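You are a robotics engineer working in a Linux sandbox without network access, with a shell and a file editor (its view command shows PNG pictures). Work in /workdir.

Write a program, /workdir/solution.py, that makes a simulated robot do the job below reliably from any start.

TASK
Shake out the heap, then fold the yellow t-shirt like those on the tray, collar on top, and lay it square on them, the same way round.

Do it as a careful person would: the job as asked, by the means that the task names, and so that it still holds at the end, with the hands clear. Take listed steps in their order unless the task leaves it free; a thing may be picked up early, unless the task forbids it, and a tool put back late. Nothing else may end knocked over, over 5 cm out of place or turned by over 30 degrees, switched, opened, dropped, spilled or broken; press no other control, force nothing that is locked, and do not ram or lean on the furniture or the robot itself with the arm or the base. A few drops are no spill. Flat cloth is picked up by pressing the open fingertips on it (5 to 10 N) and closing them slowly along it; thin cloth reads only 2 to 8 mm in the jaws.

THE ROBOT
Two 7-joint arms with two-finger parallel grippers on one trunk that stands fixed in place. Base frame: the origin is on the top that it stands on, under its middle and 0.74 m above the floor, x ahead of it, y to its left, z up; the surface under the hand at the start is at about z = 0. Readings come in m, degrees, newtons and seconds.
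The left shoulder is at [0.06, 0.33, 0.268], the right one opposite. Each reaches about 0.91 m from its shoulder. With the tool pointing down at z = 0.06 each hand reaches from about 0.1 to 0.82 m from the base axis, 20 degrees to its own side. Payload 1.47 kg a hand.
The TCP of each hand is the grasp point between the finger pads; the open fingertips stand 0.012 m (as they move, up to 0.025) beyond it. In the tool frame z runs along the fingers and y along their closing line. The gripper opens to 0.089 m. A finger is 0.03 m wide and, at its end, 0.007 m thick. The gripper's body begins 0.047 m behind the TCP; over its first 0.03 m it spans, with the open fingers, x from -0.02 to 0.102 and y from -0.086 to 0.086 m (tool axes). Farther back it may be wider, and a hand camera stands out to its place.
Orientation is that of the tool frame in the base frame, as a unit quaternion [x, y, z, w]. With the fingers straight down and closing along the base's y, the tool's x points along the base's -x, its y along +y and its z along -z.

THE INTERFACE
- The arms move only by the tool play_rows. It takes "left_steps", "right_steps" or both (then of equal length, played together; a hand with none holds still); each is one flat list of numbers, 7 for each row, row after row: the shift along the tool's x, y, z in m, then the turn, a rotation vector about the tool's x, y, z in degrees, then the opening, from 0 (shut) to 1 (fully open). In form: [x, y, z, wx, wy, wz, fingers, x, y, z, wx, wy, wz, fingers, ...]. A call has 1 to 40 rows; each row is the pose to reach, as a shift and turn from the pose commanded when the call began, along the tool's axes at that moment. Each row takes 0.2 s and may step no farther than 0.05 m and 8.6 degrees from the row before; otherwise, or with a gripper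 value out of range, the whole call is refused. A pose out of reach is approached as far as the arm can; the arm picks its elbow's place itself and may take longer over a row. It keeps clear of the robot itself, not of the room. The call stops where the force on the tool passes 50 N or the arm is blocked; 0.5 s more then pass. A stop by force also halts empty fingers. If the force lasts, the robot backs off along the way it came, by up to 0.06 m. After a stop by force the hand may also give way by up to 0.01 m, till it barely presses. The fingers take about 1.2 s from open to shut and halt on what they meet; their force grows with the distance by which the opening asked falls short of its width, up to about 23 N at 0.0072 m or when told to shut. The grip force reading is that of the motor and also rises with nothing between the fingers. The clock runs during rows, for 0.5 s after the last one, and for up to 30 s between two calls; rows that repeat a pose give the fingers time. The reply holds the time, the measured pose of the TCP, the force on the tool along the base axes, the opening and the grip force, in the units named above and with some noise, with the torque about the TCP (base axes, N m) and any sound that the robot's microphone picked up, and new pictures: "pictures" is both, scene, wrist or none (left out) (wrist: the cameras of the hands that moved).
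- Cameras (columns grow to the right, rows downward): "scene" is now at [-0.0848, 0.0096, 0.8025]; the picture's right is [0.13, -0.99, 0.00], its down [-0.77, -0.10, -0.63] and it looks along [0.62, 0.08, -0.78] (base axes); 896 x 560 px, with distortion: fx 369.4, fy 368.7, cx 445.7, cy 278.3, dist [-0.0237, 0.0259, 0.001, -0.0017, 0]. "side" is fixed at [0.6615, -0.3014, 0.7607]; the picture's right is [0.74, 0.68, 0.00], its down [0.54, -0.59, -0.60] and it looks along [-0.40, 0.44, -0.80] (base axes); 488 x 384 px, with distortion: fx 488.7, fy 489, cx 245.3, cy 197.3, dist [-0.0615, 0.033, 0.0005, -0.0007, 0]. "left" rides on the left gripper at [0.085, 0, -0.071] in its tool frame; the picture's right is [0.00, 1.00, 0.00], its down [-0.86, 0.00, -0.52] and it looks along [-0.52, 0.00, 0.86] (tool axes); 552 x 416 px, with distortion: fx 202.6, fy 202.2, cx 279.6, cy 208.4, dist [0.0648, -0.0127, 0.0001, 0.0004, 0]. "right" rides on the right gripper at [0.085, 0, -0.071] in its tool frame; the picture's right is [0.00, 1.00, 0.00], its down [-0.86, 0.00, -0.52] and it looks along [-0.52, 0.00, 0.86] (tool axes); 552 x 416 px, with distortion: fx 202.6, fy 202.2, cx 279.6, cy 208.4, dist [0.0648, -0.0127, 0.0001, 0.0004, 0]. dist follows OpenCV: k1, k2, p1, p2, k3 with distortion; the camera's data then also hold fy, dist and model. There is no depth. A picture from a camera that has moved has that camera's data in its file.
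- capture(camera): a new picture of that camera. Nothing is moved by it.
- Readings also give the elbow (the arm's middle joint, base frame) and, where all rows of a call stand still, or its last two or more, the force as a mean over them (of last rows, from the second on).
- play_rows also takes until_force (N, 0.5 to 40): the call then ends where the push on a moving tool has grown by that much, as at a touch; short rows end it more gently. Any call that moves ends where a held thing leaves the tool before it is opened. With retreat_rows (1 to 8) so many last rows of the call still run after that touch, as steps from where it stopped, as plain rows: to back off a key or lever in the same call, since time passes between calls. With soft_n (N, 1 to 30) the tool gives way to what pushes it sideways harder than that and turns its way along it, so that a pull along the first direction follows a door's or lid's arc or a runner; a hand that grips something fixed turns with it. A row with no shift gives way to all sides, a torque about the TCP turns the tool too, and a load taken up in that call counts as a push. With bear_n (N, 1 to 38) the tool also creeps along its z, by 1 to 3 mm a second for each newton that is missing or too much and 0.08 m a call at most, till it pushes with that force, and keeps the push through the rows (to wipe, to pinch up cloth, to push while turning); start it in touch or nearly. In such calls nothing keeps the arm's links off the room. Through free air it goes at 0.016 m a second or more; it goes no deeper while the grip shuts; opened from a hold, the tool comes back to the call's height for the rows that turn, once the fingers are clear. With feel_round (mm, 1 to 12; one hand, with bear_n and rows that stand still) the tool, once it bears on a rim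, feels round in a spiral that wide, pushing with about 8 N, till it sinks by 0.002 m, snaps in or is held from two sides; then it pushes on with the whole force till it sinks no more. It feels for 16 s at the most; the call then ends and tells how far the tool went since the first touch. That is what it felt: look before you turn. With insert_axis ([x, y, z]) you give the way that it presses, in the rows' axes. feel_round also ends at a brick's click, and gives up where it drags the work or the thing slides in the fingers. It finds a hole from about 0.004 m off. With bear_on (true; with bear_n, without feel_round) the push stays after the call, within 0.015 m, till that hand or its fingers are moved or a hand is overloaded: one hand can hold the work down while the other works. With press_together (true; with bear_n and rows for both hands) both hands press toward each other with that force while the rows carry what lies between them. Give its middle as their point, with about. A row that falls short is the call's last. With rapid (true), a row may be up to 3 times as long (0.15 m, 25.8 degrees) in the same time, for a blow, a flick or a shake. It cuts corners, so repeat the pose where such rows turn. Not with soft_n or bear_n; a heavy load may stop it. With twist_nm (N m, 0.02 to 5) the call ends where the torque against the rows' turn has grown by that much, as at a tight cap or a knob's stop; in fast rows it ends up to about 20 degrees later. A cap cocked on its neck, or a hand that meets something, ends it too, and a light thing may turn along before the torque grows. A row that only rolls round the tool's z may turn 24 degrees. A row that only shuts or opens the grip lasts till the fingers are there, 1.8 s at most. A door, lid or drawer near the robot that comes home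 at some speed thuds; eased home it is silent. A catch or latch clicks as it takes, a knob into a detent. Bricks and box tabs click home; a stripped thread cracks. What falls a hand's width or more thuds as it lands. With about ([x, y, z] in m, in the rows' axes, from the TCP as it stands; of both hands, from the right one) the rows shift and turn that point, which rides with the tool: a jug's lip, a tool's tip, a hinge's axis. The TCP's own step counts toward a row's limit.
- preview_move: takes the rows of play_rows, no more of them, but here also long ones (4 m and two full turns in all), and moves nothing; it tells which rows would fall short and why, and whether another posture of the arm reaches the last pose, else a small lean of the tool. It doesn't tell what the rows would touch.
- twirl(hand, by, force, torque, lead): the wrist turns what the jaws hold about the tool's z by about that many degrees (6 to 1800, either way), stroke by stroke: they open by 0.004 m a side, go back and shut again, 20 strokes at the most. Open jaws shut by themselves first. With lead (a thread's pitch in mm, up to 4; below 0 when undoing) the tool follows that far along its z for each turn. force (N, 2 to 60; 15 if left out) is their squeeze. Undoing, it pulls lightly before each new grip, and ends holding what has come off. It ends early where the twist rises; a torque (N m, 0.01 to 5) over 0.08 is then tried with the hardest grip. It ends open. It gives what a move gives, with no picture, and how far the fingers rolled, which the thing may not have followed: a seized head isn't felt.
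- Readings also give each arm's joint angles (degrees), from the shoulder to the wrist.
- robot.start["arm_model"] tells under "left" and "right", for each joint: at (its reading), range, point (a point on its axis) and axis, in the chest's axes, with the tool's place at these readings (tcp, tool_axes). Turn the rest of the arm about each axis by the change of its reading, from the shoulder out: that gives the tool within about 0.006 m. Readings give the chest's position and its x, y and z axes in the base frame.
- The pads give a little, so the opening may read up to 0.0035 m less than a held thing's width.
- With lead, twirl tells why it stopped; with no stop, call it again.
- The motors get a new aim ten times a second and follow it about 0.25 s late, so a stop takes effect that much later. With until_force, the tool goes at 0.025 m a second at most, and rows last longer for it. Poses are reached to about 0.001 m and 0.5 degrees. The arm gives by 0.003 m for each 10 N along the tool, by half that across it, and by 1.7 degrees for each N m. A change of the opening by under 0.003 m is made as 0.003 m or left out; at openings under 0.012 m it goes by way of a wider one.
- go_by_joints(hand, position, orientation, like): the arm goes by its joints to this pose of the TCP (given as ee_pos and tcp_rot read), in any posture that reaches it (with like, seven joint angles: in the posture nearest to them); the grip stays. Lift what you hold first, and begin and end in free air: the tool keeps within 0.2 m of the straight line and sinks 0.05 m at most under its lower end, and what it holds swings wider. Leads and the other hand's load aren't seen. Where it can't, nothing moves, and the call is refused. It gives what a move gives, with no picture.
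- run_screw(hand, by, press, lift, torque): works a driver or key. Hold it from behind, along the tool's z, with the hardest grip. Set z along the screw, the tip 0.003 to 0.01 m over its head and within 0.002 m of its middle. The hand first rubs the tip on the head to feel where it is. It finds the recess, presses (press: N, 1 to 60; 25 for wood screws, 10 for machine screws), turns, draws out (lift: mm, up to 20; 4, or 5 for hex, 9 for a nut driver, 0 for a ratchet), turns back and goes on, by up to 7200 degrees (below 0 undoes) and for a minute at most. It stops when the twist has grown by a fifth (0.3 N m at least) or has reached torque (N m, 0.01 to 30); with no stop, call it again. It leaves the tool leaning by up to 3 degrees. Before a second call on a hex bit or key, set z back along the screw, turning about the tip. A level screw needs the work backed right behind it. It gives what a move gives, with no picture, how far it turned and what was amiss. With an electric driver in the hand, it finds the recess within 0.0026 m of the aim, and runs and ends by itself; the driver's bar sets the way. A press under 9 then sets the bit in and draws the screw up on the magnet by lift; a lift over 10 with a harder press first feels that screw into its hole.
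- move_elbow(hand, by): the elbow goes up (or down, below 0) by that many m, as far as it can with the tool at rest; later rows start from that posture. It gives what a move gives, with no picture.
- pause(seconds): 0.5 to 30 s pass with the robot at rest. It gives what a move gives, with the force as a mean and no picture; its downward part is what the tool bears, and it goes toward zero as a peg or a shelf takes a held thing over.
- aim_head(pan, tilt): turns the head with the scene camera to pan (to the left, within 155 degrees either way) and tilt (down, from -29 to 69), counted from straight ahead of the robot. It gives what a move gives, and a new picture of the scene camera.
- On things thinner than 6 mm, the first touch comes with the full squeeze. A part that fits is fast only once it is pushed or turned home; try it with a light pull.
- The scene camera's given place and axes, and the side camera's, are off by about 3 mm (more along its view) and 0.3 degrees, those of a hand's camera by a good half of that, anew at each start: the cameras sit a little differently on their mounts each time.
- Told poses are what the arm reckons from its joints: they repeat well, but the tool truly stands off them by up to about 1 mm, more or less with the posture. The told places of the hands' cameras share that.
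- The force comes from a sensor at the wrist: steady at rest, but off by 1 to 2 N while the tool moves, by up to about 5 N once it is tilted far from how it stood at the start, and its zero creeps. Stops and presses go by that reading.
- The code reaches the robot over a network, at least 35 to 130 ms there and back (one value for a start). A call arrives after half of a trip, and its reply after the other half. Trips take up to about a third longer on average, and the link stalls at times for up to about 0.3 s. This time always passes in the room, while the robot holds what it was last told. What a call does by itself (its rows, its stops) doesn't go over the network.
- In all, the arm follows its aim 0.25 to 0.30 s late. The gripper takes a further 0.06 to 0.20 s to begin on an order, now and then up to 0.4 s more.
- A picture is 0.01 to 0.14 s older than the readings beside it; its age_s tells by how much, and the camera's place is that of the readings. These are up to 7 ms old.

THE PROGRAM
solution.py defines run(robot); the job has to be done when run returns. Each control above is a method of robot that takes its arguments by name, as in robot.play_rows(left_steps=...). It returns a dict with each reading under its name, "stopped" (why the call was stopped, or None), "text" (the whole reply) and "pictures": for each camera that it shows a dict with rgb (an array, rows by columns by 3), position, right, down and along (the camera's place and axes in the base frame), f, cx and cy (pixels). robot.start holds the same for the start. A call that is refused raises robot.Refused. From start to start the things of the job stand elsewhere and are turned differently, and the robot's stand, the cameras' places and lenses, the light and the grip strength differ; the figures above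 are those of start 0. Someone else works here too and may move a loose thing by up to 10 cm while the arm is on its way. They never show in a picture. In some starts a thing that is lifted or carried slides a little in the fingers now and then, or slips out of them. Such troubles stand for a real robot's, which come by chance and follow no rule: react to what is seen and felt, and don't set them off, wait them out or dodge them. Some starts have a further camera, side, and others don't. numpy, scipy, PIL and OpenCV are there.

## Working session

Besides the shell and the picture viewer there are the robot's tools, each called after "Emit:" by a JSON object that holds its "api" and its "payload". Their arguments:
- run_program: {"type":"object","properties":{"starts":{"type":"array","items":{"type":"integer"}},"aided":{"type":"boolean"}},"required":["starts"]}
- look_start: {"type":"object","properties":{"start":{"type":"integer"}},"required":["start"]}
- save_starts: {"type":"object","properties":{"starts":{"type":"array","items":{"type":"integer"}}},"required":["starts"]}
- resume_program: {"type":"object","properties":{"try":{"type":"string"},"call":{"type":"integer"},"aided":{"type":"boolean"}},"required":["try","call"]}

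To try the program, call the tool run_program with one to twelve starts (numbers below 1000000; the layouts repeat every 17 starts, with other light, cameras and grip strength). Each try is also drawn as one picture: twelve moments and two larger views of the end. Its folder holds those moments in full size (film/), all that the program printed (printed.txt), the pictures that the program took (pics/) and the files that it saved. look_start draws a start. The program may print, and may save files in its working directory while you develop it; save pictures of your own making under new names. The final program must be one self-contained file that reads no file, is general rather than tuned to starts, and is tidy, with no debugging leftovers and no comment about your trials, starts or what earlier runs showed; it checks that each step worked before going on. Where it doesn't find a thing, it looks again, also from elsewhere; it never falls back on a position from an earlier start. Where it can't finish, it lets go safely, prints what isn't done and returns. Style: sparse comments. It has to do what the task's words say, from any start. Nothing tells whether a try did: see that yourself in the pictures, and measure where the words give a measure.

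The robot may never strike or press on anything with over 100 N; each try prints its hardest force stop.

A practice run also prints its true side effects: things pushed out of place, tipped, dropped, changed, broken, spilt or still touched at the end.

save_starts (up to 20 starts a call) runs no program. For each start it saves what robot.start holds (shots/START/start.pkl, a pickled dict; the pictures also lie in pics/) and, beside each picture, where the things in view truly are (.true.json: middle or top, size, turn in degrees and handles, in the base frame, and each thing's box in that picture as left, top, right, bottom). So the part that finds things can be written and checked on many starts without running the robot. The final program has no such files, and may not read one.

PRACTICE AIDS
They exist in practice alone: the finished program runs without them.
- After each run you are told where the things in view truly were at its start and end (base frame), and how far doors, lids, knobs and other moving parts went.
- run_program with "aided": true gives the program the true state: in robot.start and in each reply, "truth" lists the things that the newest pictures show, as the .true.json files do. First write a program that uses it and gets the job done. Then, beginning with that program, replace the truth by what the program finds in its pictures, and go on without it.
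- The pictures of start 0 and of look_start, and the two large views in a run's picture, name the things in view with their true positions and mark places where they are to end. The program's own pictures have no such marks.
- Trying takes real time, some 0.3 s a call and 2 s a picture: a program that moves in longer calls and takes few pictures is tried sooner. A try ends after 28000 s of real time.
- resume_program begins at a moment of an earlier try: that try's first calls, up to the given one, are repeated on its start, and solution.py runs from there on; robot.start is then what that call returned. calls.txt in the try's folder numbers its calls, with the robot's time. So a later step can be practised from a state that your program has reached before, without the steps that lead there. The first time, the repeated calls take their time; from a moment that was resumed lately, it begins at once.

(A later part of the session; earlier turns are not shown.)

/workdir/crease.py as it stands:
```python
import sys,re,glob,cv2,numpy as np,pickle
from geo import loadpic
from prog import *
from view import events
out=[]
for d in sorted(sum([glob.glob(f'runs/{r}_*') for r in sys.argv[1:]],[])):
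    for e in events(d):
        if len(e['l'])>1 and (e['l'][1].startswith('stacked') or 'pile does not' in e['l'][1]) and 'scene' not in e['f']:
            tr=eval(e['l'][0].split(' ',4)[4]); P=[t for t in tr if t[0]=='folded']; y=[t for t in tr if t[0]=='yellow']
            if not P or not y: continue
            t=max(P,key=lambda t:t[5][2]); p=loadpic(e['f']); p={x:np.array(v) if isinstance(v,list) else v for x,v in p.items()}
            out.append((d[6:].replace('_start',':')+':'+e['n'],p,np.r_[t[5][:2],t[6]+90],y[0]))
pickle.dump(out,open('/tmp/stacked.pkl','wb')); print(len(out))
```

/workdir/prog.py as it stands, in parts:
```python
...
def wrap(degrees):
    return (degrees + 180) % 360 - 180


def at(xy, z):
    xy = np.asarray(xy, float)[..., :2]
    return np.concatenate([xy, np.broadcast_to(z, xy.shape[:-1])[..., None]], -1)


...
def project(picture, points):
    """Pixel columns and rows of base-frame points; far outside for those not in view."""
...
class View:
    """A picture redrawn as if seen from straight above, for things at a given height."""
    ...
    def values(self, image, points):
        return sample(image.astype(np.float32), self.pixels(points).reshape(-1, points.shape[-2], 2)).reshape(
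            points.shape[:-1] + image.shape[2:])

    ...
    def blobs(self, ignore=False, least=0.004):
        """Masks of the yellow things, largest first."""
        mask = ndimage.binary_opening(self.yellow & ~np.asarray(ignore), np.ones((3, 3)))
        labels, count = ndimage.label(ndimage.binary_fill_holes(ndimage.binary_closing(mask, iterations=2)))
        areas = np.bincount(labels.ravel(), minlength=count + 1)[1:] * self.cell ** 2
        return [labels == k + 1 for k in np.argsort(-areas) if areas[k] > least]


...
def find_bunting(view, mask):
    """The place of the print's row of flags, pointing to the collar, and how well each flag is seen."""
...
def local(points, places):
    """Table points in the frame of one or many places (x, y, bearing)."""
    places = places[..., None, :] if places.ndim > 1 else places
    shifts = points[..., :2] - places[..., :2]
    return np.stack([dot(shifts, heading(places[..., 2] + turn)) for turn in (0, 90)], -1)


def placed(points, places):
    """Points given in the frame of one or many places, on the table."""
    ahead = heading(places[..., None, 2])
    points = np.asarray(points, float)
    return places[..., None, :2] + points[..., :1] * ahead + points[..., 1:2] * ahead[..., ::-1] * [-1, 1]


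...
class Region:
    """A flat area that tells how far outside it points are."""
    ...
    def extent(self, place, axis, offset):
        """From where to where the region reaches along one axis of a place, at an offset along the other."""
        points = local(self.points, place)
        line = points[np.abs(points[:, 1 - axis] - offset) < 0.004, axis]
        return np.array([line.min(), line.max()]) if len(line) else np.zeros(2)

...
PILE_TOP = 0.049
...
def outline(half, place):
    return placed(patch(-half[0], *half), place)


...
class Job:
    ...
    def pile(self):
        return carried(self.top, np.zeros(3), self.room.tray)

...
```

View /workdir/pics/t.png

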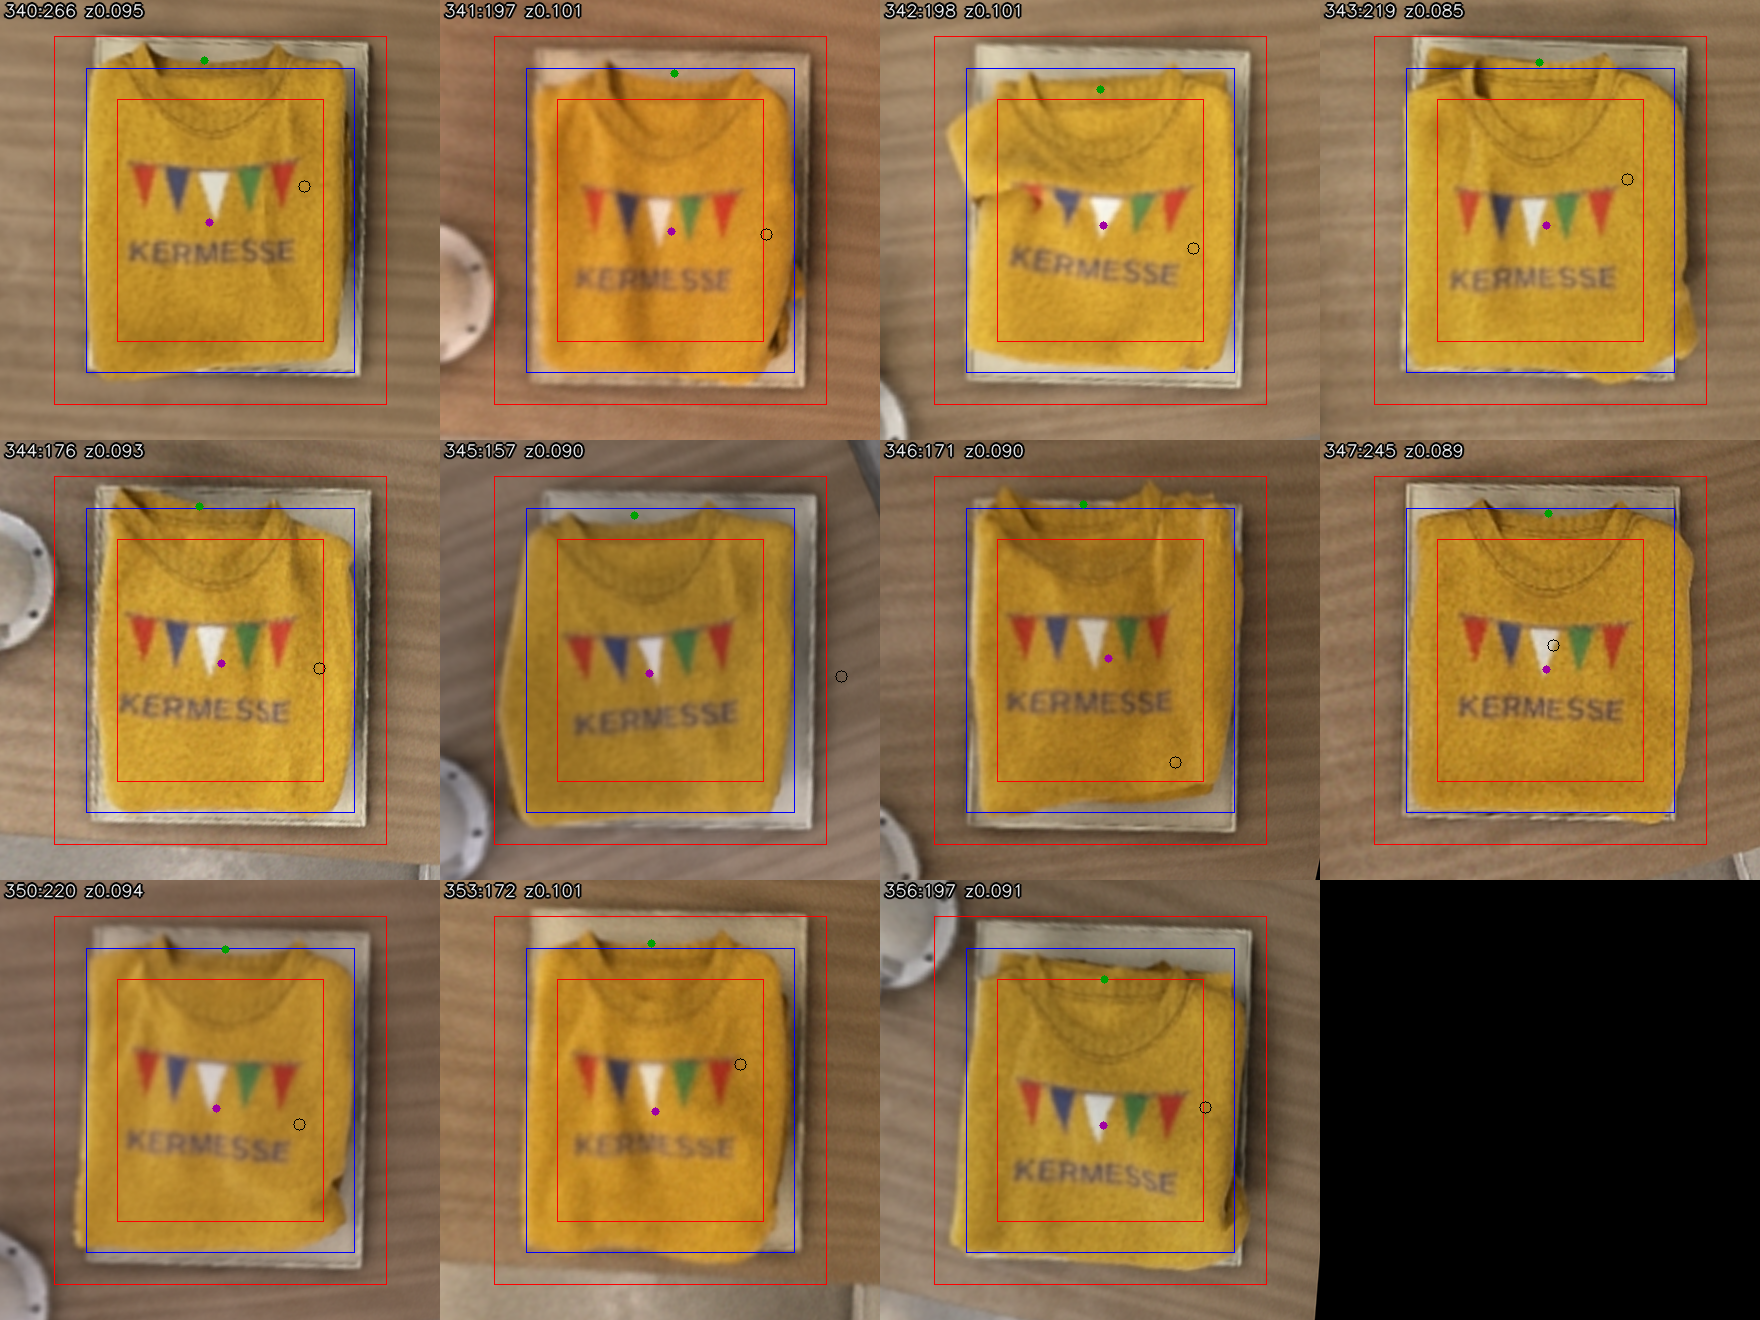

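```bash
cd /workdir && f=runs/036_start343/log.txt; n=$(grep -n "^setback" $f | head -1 | cut -d: -f1); sed -n "$((n-45)),$((n+75))p" $f | grep -v "^left_\|^right_\|picture" | cut -c1-190
```

```text
rim [0.53, -0.356, 26.4] [0.004, -0.007] [0.9819999933242798, 0.0, 0.16099999845027924, 0.12399999797344208]
haul right 1 [0.53, -0.356, 26.4] [0.502, -0.257, -30.0] 2.855 2.66
  travel 0.7
    r 351.7 [0.691, -0.277, 0.114] [97, 0, 0] F [-0.1, 0.1, -0.2] w 0.0147 [-16, 40, 30, 80, -21, 65, -80] 
    r 353.9 [0.698, -0.273, 0.111] [116, -5, -12] F [-0.7, 0.5, -0.6] w 0.0147 [-6, 49, 27, 64, -31, 81, -95] 
    r 355.3 [0.698, -0.274, 0.11] [116, -5, -12] F [-1.0, 0.1, -0.6] w 0.0147 [9, 46, 1, 65, -12, 76, -103] 
rim [0.527, -0.356, 28.5] [-0.003, 0.002] [0.8410000205039978, 0.0, 0.0, 0.11299999803304672]
    r 357.2 [0.657, -0.285, 0.023] [117, -16, -8] F [-0.7, 0.4, -0.7] w 0.0147 [5, 53, 3, 66, -9, 78, -106] 
    r 358.5 [0.657, -0.286, 0.007] [116, -16, -8] F [-0.6, 0.4, -0.3] w 0.0147 [5, 55, 3, 65, -8, 77, -106] 
    r 360.0 [0.658, -0.286, 0.008] [117, -16, -8] F [2.2, 0.6, 0.3] w 0.0048 [5, 55, 3, 66, -9, 77, -107] 
    r 363.8 [0.645, -0.325, 0.013] [67, -16, 7] F [-0.5, 0.4, 1.0] w 0.0000 [-2, 50, 0, 73, 7, 73, -72] stopped in row 15 (right hand): the held thing left the tool; the commanded pose is no
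    r 365.1 [0.645, -0.325, 0.014] [67, -16, 7] F [-1.1, 0.3, 2.3] w 0.0151 [-2, 50, 0, 73, 7, 73, -72] 
    r 366.8 [0.663, -0.333, 0.117] [67, -16, 7] F [-1.0, -0.2, -0.8] w 0.0147 [-3, 49, 0, 58, 6, 90, -70] 
rim [0.514, -0.272, -28.15] [0.008, -0.001] [0.3019999861717224, 0.03700000047683716, 0.0689999982714653, 0.07100000232458115]
  travel 0.4
    r 370.6 [0.507, -0.268, 0.39] [60, 0, 0] F [-0.4, -0.1, -0.3] w 0.0884 [7, -3, 1, 90, 0, 93, -52] 
tray [0.499, -0.309, 352.58] [0.9710000157356262, 0.5400000214576721, 0.8849999904632568, 0.25699999928474426] bunting [0.499, -0.305, 354.93] [1.1299999952316284, 1.1260000467300415, 1.1549
pile [-0.001, -0.002, 0.298]
haul left -1 [0.499, -0.309, 352.58] [0.502, -0.257, -30.0] 0.176 0.016
  travel 0.0
    r 375.4 [0.266, -0.366, 0.28] [-10, 0, 0] F [-0.4, -0.3, -0.1] w 0.0884 [-11, -55, 1, 146, 1, 89, -1] 
  travel 16.5
    l 381.2 [0.315, -0.285, 0.111] [-97, 16, -14] F [0.2, 0.4, -0.4] w 0.0145 [59, 31, 13, 98, -29, 36, -7] 
rim [0.501, -0.312, 352.33] [0.002, -0.003] [-0.004999999888241291, 0.968999981880188, -0.027000000700354576, 0.9430000185966492]
    l 383.1 [0.349, -0.291, 0.035] [-97, 18, -6] F [0.3, 0.7, -0.3] w 0.0145 [62, 45, 9, 84, -31, 43, -8] 
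    l 384.0 [0.349, -0.291, 0.033] [-97, 18, -5] F [0.1, 0.5, -0.1] w 0.0145 [62, 46, 9, 83, -31, 44, -8] 
short left [-0.006, 0.001, 0.027, -719.892, -0.314, -2.793] t: 384.0
left hand out of reach, approached as far as the arm can: row 1 (row 1: the arm would meet the other arm; short by 0.027 m and 3.0 degrees)
rig
setback the left hand did not get where it should
    l 385.6 [0.349, -0.291, 0.033] [-97, 18, -5] F [0.2, 0.5, 0.0] w 0.0536 [62, 46, 9, 83, -31, 44, -8] 
    r 385.6 [0.267, -0.366, 0.28] [-10, 0, 0] F [-0.3, 0.1, 0.0] w 0.0536 [-11, -55, 1, 146, 1, 89, -1] 
  travel 18.6
    l 386.7 [0.35, -0.292, 0.057] [-97, 18, -5] F [0.0, 0.7, -0.2] w 0.0536 [62, 44, 10, 83, -30, 46, -10] 
short left [0.1, -0.533, -0.223, -72.311, 17.61, -5.203] t: 386.7
left hand out of reach, approached as far as the arm can: row 1 (row 1: the arm would meet the other arm; short by 0.01 m and 0.0 degrees)
  travel 412.5
    l 387.6 [0.35, -0.291, 0.056] [-97, 18, -5] F [0.1, 0.3, -0.3] w 0.0536 [62, 44, 10, 83, -30, 46, -10] 
short left [0.1, -0.533, -0.224, -72.388, 17.519, -5.125] t: 387.6
left hand out of reach, approached as far as the arm can: row 1 (row 1: the arm would meet the other arm; short by 0.022 m and 0.0 degrees)
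  travel 412.7
    l 388.5 [0.35, -0.291, 0.057] [-97, 18, -5] F [-0.1, 0.6, -0.4] w 0.0536 [62, 44, 10, 83, -30, 46, -10] 
short left [0.1, -0.533, -0.223, -72.388, 17.519, -5.125] t: 388.5
left hand out of reach, approached as far as the arm can: row 1 (row 1: the arm would meet the other arm; short by 0.022 m and 0.0 degrees)
    l 391.7 [0.26, 0.214, 0.278] [-97, 18, -6] F [0.3, 0.7, -0.2] w 0.0536 [50, -72, -7, 157, -16, 79, -50] 
    l 393.6 [0.25, 0.241, 0.28] [-25, 0, 0] F [0.3, 0.6, 0.1] w 0.0536 [24, -55, 0, 146, 0, 89, 0] 
    r 394.4 [0.291, -0.349, 0.28] [-10, 0, 0] F [-0.4, 0.1, 0.1] w 0.0536 [-10, -50, 4, 144, 3, 86, 2] 
    r 395.4 [0.267, -0.366, 0.279] [-10, 0, 0] F [-0.1, -0.1, 0.0] w 0.0536 [-10, -55, 0, 146, 0, 89, 0] 
haul left -1 [0.501, -0.312, 352.33] [0.502, -0.257, -30.0] 0.285 0.022
  travel 18.0
    l 401.9 [0.318, -0.286, 0.11] [-98, 16, -14] F [0.0, 0.7, 0.1] w 0.0145 [60, 31, 11, 98, -28, 35, -8] 
rim [0.501, -0.311, 352.08] [-0.0, 0.0] [-0.0020000000949949026, 0.968999981880188, -0.0010000000474974513, 0.9179999828338623]
    l 403.6 [0.354, -0.292, 0.022] [-98, 18, -2] F [-0.3, 0.6, -0.5] w 0.0145 [64, 49, 8, 78, -29, 48, -10] 
    l 404.9 [0.355, -0.291, 0.007] [-98, 18, -2] F [-0.1, 0.6, -0.4] w 0.0145 [64, 50, 7, 78, -30, 46, -9] 
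    l 406.2 [0.357, -0.291, 0.008] [-97, 18, -2] F [2.4, 0.1, 1.8] w 0.0048 [64, 50, 7, 79, -30, 46, -9] 
    l 408.5 [0.372, -0.187, 0.008] [-120, 15, -10] F [0.0, -2.8, 3.1] w 0.0048 [50, 33, 10, 112, -35, 23, -31] 
    l 410.0 [0.372, -0.186, 0.008] [-120, 15, -10] F [0.0, 0.4, 0.0] w 0.0147 [50, 33, 10, 112, -35, 23, -31] 
    l 411.8 [0.34, -0.162, 0.111] [-120, 15, -9] F [0.0, 0.5, -0.2] w 0.0147 [46, 16, 17, 119, -26, 33, -38] 
rim [0.497, -0.261, 329.75] [-0.002, -0.006] [0.013000000268220901, 0.9739999771118164, 0.04699999839067459, 0.859000027179718]
  travel 0.1
    l 417.5 [0.251, 0.241, 0.281] [-25, 0, 0] F [-0.1, 0.3, -0.1] w 0.0147 [16, -55, 5, 146, 4, 89, -6] 
  travel 0.0
    r 422.2 [0.345, 0.077, 0.329] [40, 0, 12] F [-0.2, -0.3, 0.2] w 0.0884 [16, -6, 34, 105, 12, 72, 7] 
    r 423.8 [0.346, 0.076, 0.328] [40, 0, 12] F [-0.1, -0.5, 0.3] w 0.0884 [42, -5, 9, 105, 9, 71, 9] 
cloth [0.346, 0.077] area 0.309 bunting [0.354, 0.071, 318.289] [1.031999945640564, 1.1180000305175781, 1.1519999504089355, 1.062999963760376, 1.1160000562667847]
oblong [0.345, 0.076, 316.048] size 0.253 0.208 bulge 0.007 off -0.002 skew -4.484
```

```bash
cd /workdir && for s in 345 348 350; do f=runs/036_start$s/log.txt; n=$(grep -n -E "^  travel ([2-9][0-9][0-9]|[0-9]{4})" $f | head -1 | cut -d: -f1); echo == $s; sed -n "$((n-8)),$((n+8))p" $f | grep -v "^left_\|^right_\|picture" | cut -c1-190; done
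```

```text
== 345
    r 157.8 [0.153, -0.506, 0.396] [-88, 0, 12] F [-0.1, 1.8, -0.4] w 0.0041 [8, -58, -32, 116, -18, 120, 70] 
    l 164.3 [0.511, 0.048, 0.014] [-161, 23, 8] F [0.6, -1.8, 1.0] w 0.0035 [44, 24, -8, 125, -45, 24, -84] 
    r 164.3 [0.514, -0.502, 0.014] [-88, 20, 13] F [-0.2, 1.6, 0.1] w 0.0041 [90, -35, -122, 136, -23, 16, 70] 
    l 165.7 [0.512, 0.047, 0.014] [-161, 23, 8] F [0.6, 0.0, -1.0] w 0.0308 [44, 24, -8, 125, -45, 24, -84] 
    r 165.7 [0.514, -0.502, 0.014] [-88, 20, 13] F [-0.1, 0.0, 0.0] w 0.0308 [90, -35, -122, 136, -23, 16, 70] 
    l 166.7 [0.511, 0.048, 0.084] [-161, 23, 8] F [0.7, 0.1, -1.3] w 0.0308 [41, 14, -4, 125, -37, 32, -93] 
    r 166.7 [0.513, -0.503, 0.083] [-88, 20, 13] F [-0.1, 0.2, 0.1] w 0.0308 [75, -30, -104, 136, -16, 26, 68] 
  travel 606.6
    r 169.6 [0.513, -0.503, 0.084] [-88, 20, 13] F [0.0, 0.3, 0.2] w 0.0308 [-26, 7, -2, 134, 41, 32, 26] 
  travel 2.5
    l 178.2 [0.283, 0.345, 0.272] [0, 0, 0] F [0.1, -0.2, -0.3] w 0.0308 [1, -52, -3, 146, -3, 86, 0] 
    r 178.2 [0.283, -0.375, 0.271] [-14, 0, 0] F [0.3, 0.1, -0.1] w 0.0308 [-15, -52, 2, 146, 2, 85, 0] 
    l 179.4 [0.267, 0.366, 0.28] [10, 0, 0] F [-0.1, 0.1, -0.1] w 0.0308 [-3, -55, -4, 146, -3, 89, 5] 
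    r 179.4 [0.267, -0.367, 0.28] [-10, 0, 0] F [0.3, -0.1, 0.1] w 0.0308 [-13, -55, 2, 146, 2, 89, -3] 
cloth [0.411, -0.247] area 0.659 bunting [0.518, -0.031, 13.97] [0.02500000037252903, 0.34599998593330383, 0.42899999022483826, 0.004000000189989805, 0.0]
== 348
    r 524.1 [-0.194, -0.606, 0.006] [-93, 18, -1] F [-0.1, -0.3, 0.1] w 0.0148 [-134, 14, -5, 136, 20, 45, -62] 
    r 525.6 [-0.194, -0.605, 0.008] [-94, 18, -1] F [1.1, 0.4, 3.2] w 0.0048 [-134, 14, -5, 136, 20, 45, -61] 
    r 534.3 [0.341, -0.262, 0.008] [45, -12, 12] F [2.5, -6.9, 9.5] w 0.0048 [-58, 0, 63, 155, 22, 39, -58] 
    r 536.0 [0.341, -0.262, 0.008] [45, -12, 12] F [-0.1, -0.4, -0.3] w 0.0148 [-58, -1, 63, 155, 22, 39, -58] 
    r 537.4 [0.338, -0.259, 0.11] [45, -13, 13] F [-0.1, -0.5, -0.2] w 0.0148 [-49, -28, 51, 149, 35, 69, -68] 
rim [0.239, -0.158, 134.2] [-0.007, -0.002] [0.17499999701976776, 0.902999997138977, 0.09000000357627869, 0.8709999918937683]
    r 539.8 [0.338, -0.259, 0.109] [45, -13, 13] F [0.0, -0.1, -0.3] w 0.0148 [4, -18, 0, 151, 16, 60, -51] 
  travel 202.4
    r 544.7 [0.302, 0.136, 0.33] [60, 12, 0] F [-0.1, -0.2, -0.1] w 0.0888 [27, 7, 44, 92, -16, 80, 13] 
    r 546.4 [0.302, 0.136, 0.33] [60, 12, 0] F [0.1, -0.3, -0.3] w 0.0888 [67, 5, 1, 92, -11, 79, 10] 
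cloth [0.304, 0.129] area 0.313 bunting [0.297, 0.143, 140.0] [0.7549999952316284, 1.0119999647140503, 1.1089999675750732, 0.7570000290870667, 0.8790000081062317]
oblong [0.302, 0.136, 141.693] size 0.238 0.242 bulge 0.036 off 0.003 skew 3.387
setback the shirt is not folded to the size of the others
    l 548.1 [0.267, 0.366, 0.28] [10, 0, 0] F [0.0, 0.3, -0.6] w 0.0533 [-5, -55, -3, 146, -2, 89, 3] 
    r 548.1 [0.302, 0.136, 0.33] [60, 12, 0] F [0.0, -0.4, -0.1] w 0.0529 [67, 5, 1, 92, -11, 79, 10] 
== 350
    r 326.3 [0.657, -0.366, 0.012] [72, -16, 6] F [-0.3, -0.1, 0.6] w 0.0148 [-6, 54, 1, 67, 4, 76, -78] 
    r 327.9 [0.676, -0.373, 0.117] [72, -16, 6] F [-0.3, -0.4, 0.3] w 0.0148 [-7, 55, 2, 47, 3, 94, -78] 
rim [0.501, -0.349, -1.638] [-0.006, -0.013] [0.4300000071525574, 0.050999999046325684, 0.16200000047683716, 0.03799999877810478]
haul right 1 [0.501, -0.349, -1.638] [0.513, -0.276, -45.0] 3.092 2.939
  travel 201.3
    r 333.0 [0.267, -0.367, 0.28] [-10, 0, 0] F [0.1, 0.1, 0.0] w 0.0148 [-12, -55, 1, 146, 1, 89, -2] 
  travel 0.0
    r 339.7 [0.688, -0.355, 0.11] [88, -6, 0] F [-0.1, -0.5, 0.2] w 0.0148 [-2, 42, 0, 71, 0, 73, -91] 
rim [0.508, -0.357, 2.262] [0.007, -0.007] [0.9359999895095825, 0.0, 0.578000009059906, 0.02500000037252903]
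    r 341.5 [0.655, -0.351, 0.023] [88, -18, 1] F [0.0, -0.4, 0.5] w 0.0148 [-2, 55, 0, 63, 0, 80, -90] 
    r 342.8 [0.654, -0.351, 0.007] [88, -18, 1] F [-0.2, -0.3, 0.4] w 0.0148 [-2, 56, 0, 64, 0, 78, -90] 
    r 344.0 [0.653, -0.351, 0.007] [89, -18, 1] F [-3.0, -0.4, 1.6] w 0.0066 [-2, 55, 0, 65, 0, 78, -91] 
```

```bash
cd /workdir && ls runs/036_start342/film | head -20; cat big.py; python3 -c "
import cv2
im=cv2.imread('runs/036_start342/film.png'); print(im.shape)"
```

```text
00_0s.png
01_22s.png
02_66s.png
03_97s.png
04_125s.png
05_184s.png
06_228s.png
07_300s.png
08_334s.png
09_373s.png
10_445s.png
11_490s.png
"""big.py RUN start:call[+] ... : large tiles of looks; with + also the hanging picture that follows"""
import sys,cv2,numpy as np,re,os
from view import events,tile
T=[]; S=int(os.environ.get('S',450))
for a in sys.argv[2:]:
    n,call=a.rstrip('+').split(':'); ev=events(f'runs/{sys.argv[1]}_start{n}'); k=[i for i,e in enumerate(ev) if e['n']==call][0]
    o=tile(ev[k],S,0.33)
    try:
        y=[t for t in eval(ev[k]['l'][0].split(' ',4)[4]) if t[0]=='yellow'][0]; c=eval(re.search(r'\[.*?\]',[l for l in ev[k]['l'] if l.startswith('cloth')][-1]).group()); res=0.66/S
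        for p,t in zip(y[1]+[y[2]],'HHSSN'): cv2.putText(o,t,(int((c[1]+0.33-p[1])/res)-5,int((c[0]+0.33-p[0])/res)+5),0,0.5,(200,0,200),2)
    except Exception as e: pass
    T.append(o)
    if a.endswith('+'): T.append(cv2.resize(cv2.imread(ev[k+2]['f'])[:560,168:728],(S,S),interpolation=cv2.INTER_AREA))
C=min(len(T),1800//S); T+=[T[0]*0]*(-len(T)%C); cv2.imwrite('pics/t.png',np.vstack([np.hstack(T[i:i+C]) for i in range(0,len(T),C)]))
(1000, 1280, 3)
```

View /workdir/runs/036_start342/film.png

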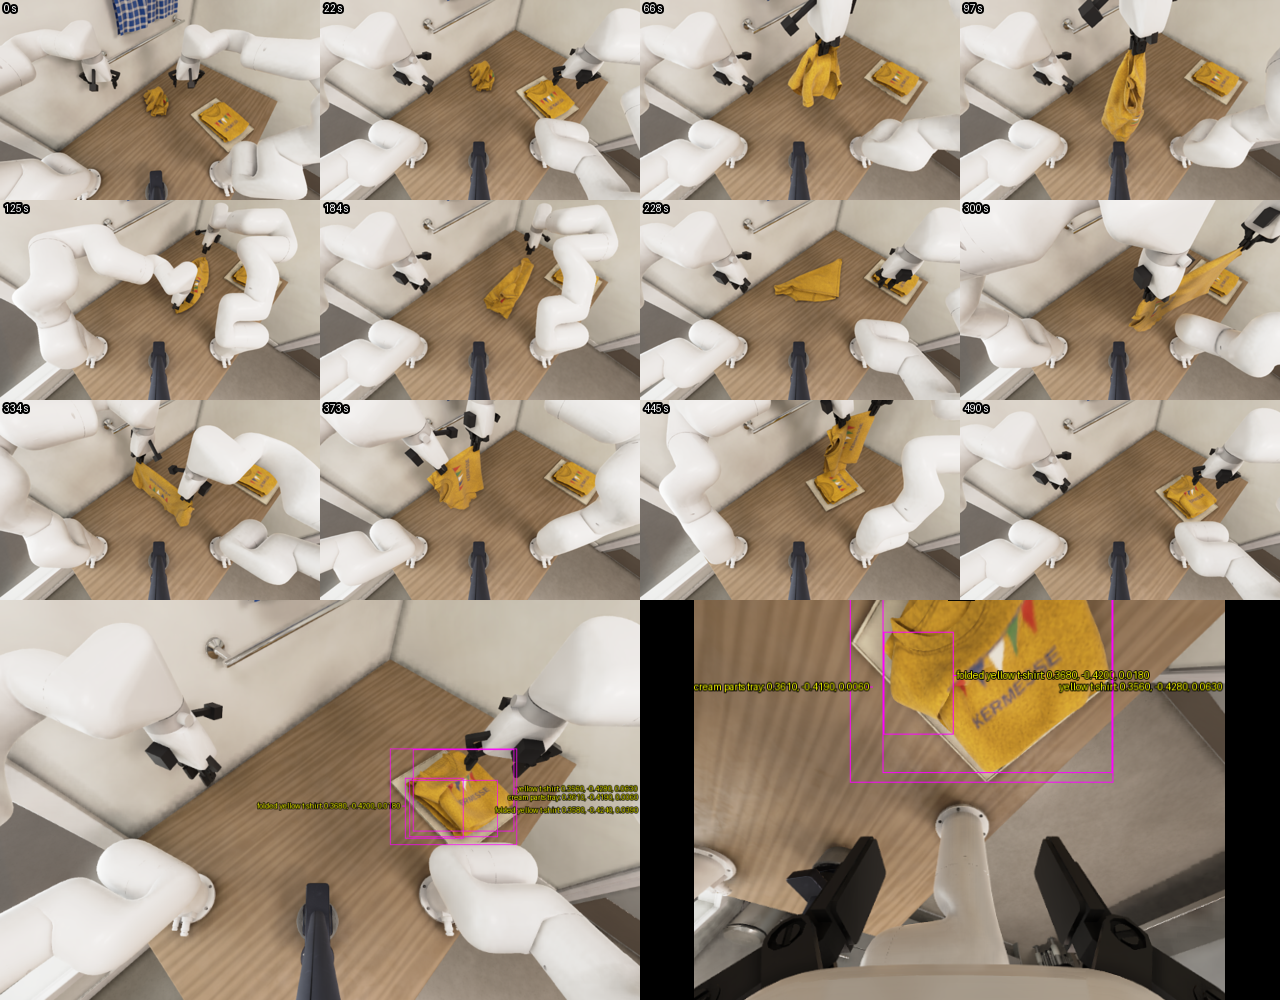

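```bash
cd /workdir && python3 crease.py 025 026 027 030 035 036 && cat > t_neat.py <<'EOF'
import pickle,cv2,numpy as np,sys
from prog import *
D=pickle.load(open('/tmp/stacked.pkl','rb'))
def measures(p,pile):
    view,above=(View(p,pile,0.3,PILE_TOP+h) for h in(0.018,0.03))
    bunting,fl=find_bunting(above,above.blobs()[0])
    region=Region(view.blobs()[0],view.origin,view.cell)
    axis=np.r_[pile[:2],pile[2]+wrap(bunting[2]-pile[2])/2]
    sides=np.array([region.extent(axis,1,x) for x in np.linspace(-0.105,0.085,30)])*[-1,1]
    ends=np.array([region.extent(axis,0,y) for y in np.linspace(-0.09,0.09,30)])*[-1,1]
    out=np.r_[sides.max(0)-np.median(sides,0),ends.max(0)-np.median(ends,0)]
    q=local(region.points,axis); fill=region.area/np.prod(cv2.minAreaRect(region.outline.astype(np.float32))[1])
    grid=np.moveaxis(np.mgrid[-0.11:0.06:0.002,-0.09:0.091:0.002],0,-1)
    light=above.values(cv2.GaussianBlur(np.nan_to_num(above.tints[...,2]),(0,0),1.5),placed(grid,bunting))
    lines=cv2.morphologyEx(light,cv2.MORPH_BLACKHAT,np.ones((11,1),np.uint8))
    y=grid[0,:,1]; pleat=max(lines[5:-5,(s*y>0.072)].mean(1).max() for s in(1,-1))
    return out,fill,pleat,fl.min()/np.median(fl)
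T=[]
for n,p,pl,y in D:
    S=200; c=0.0015; g=(S/2-np.moveaxis(np.indices((S,S)),0,-1))*c
    o=cv2.remap(p['rgb'],project(p,at(placed(g.reshape(-1,2),pl).reshape(S,S,2),0.07)),None,cv2.INTER_CUBIC)[...,::-1].copy()
    out,fill,pleat,fl=measures(p,pl)
    for pos,t in(((3,12),n+' z%.0f'%(y[4]*1000-49)),((3,S-18),' '.join('%.0f'%(v*1000) for v in out)),((3,S-4),'f%.2f p%.2f %.2f'%(fill,pleat,fl))):
        cv2.putText(o,t,pos,0,0.45,(0,0,0),3,cv2.LINE_AA); cv2.putText(o,t,pos,0,0.45,(255,255,255),1,cv2.LINE_AA)
    T.append(({'out':out[:3].max(),'fill':-fill,'pleat':pleat},o))
rows=[]
for k in('out','fill','pleat'):
    print(k,np.round(sorted([a[k] for a,o in T])[::-1],3)[::3])
    S_=[o for a,o in sorted(T,key=lambda t:-t[0][k])][:18]; rows+=[np.hstack(S_[:9]),np.hstack(S_[9:])]
cv2.imwrite('pics/t.png',np.vstack(rows))
EOF
python3 t_neat.py
```

```text
78
out [0.025 0.019 0.017 0.016 0.014 0.013 0.012 0.012 0.011 0.01  0.01  0.009
 0.008 0.008 0.008 0.007 0.007 0.007 0.006 0.005 0.005 0.005 0.005 0.004
 0.003 0.003]
fill [-0.818 -0.837 -0.856 -0.871 -0.872 -0.875 -0.877 -0.882 -0.883 -0.887
 -0.889 -0.89  -0.895 -0.898 -0.9   -0.903 -0.906 -0.907 -0.908 -0.909
 -0.911 -0.914 -0.915 -0.919 -0.921 -0.924]
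pleat [0.432 0.211 0.171 0.12  0.076 0.058 0.056 0.051 0.046 0.041 0.032 0.031
 0.029 0.029 0.028 0.025 0.024 0.023 0.021 0.02  0.019 0.018 0.017 0.016
 0.015 0.013]
```

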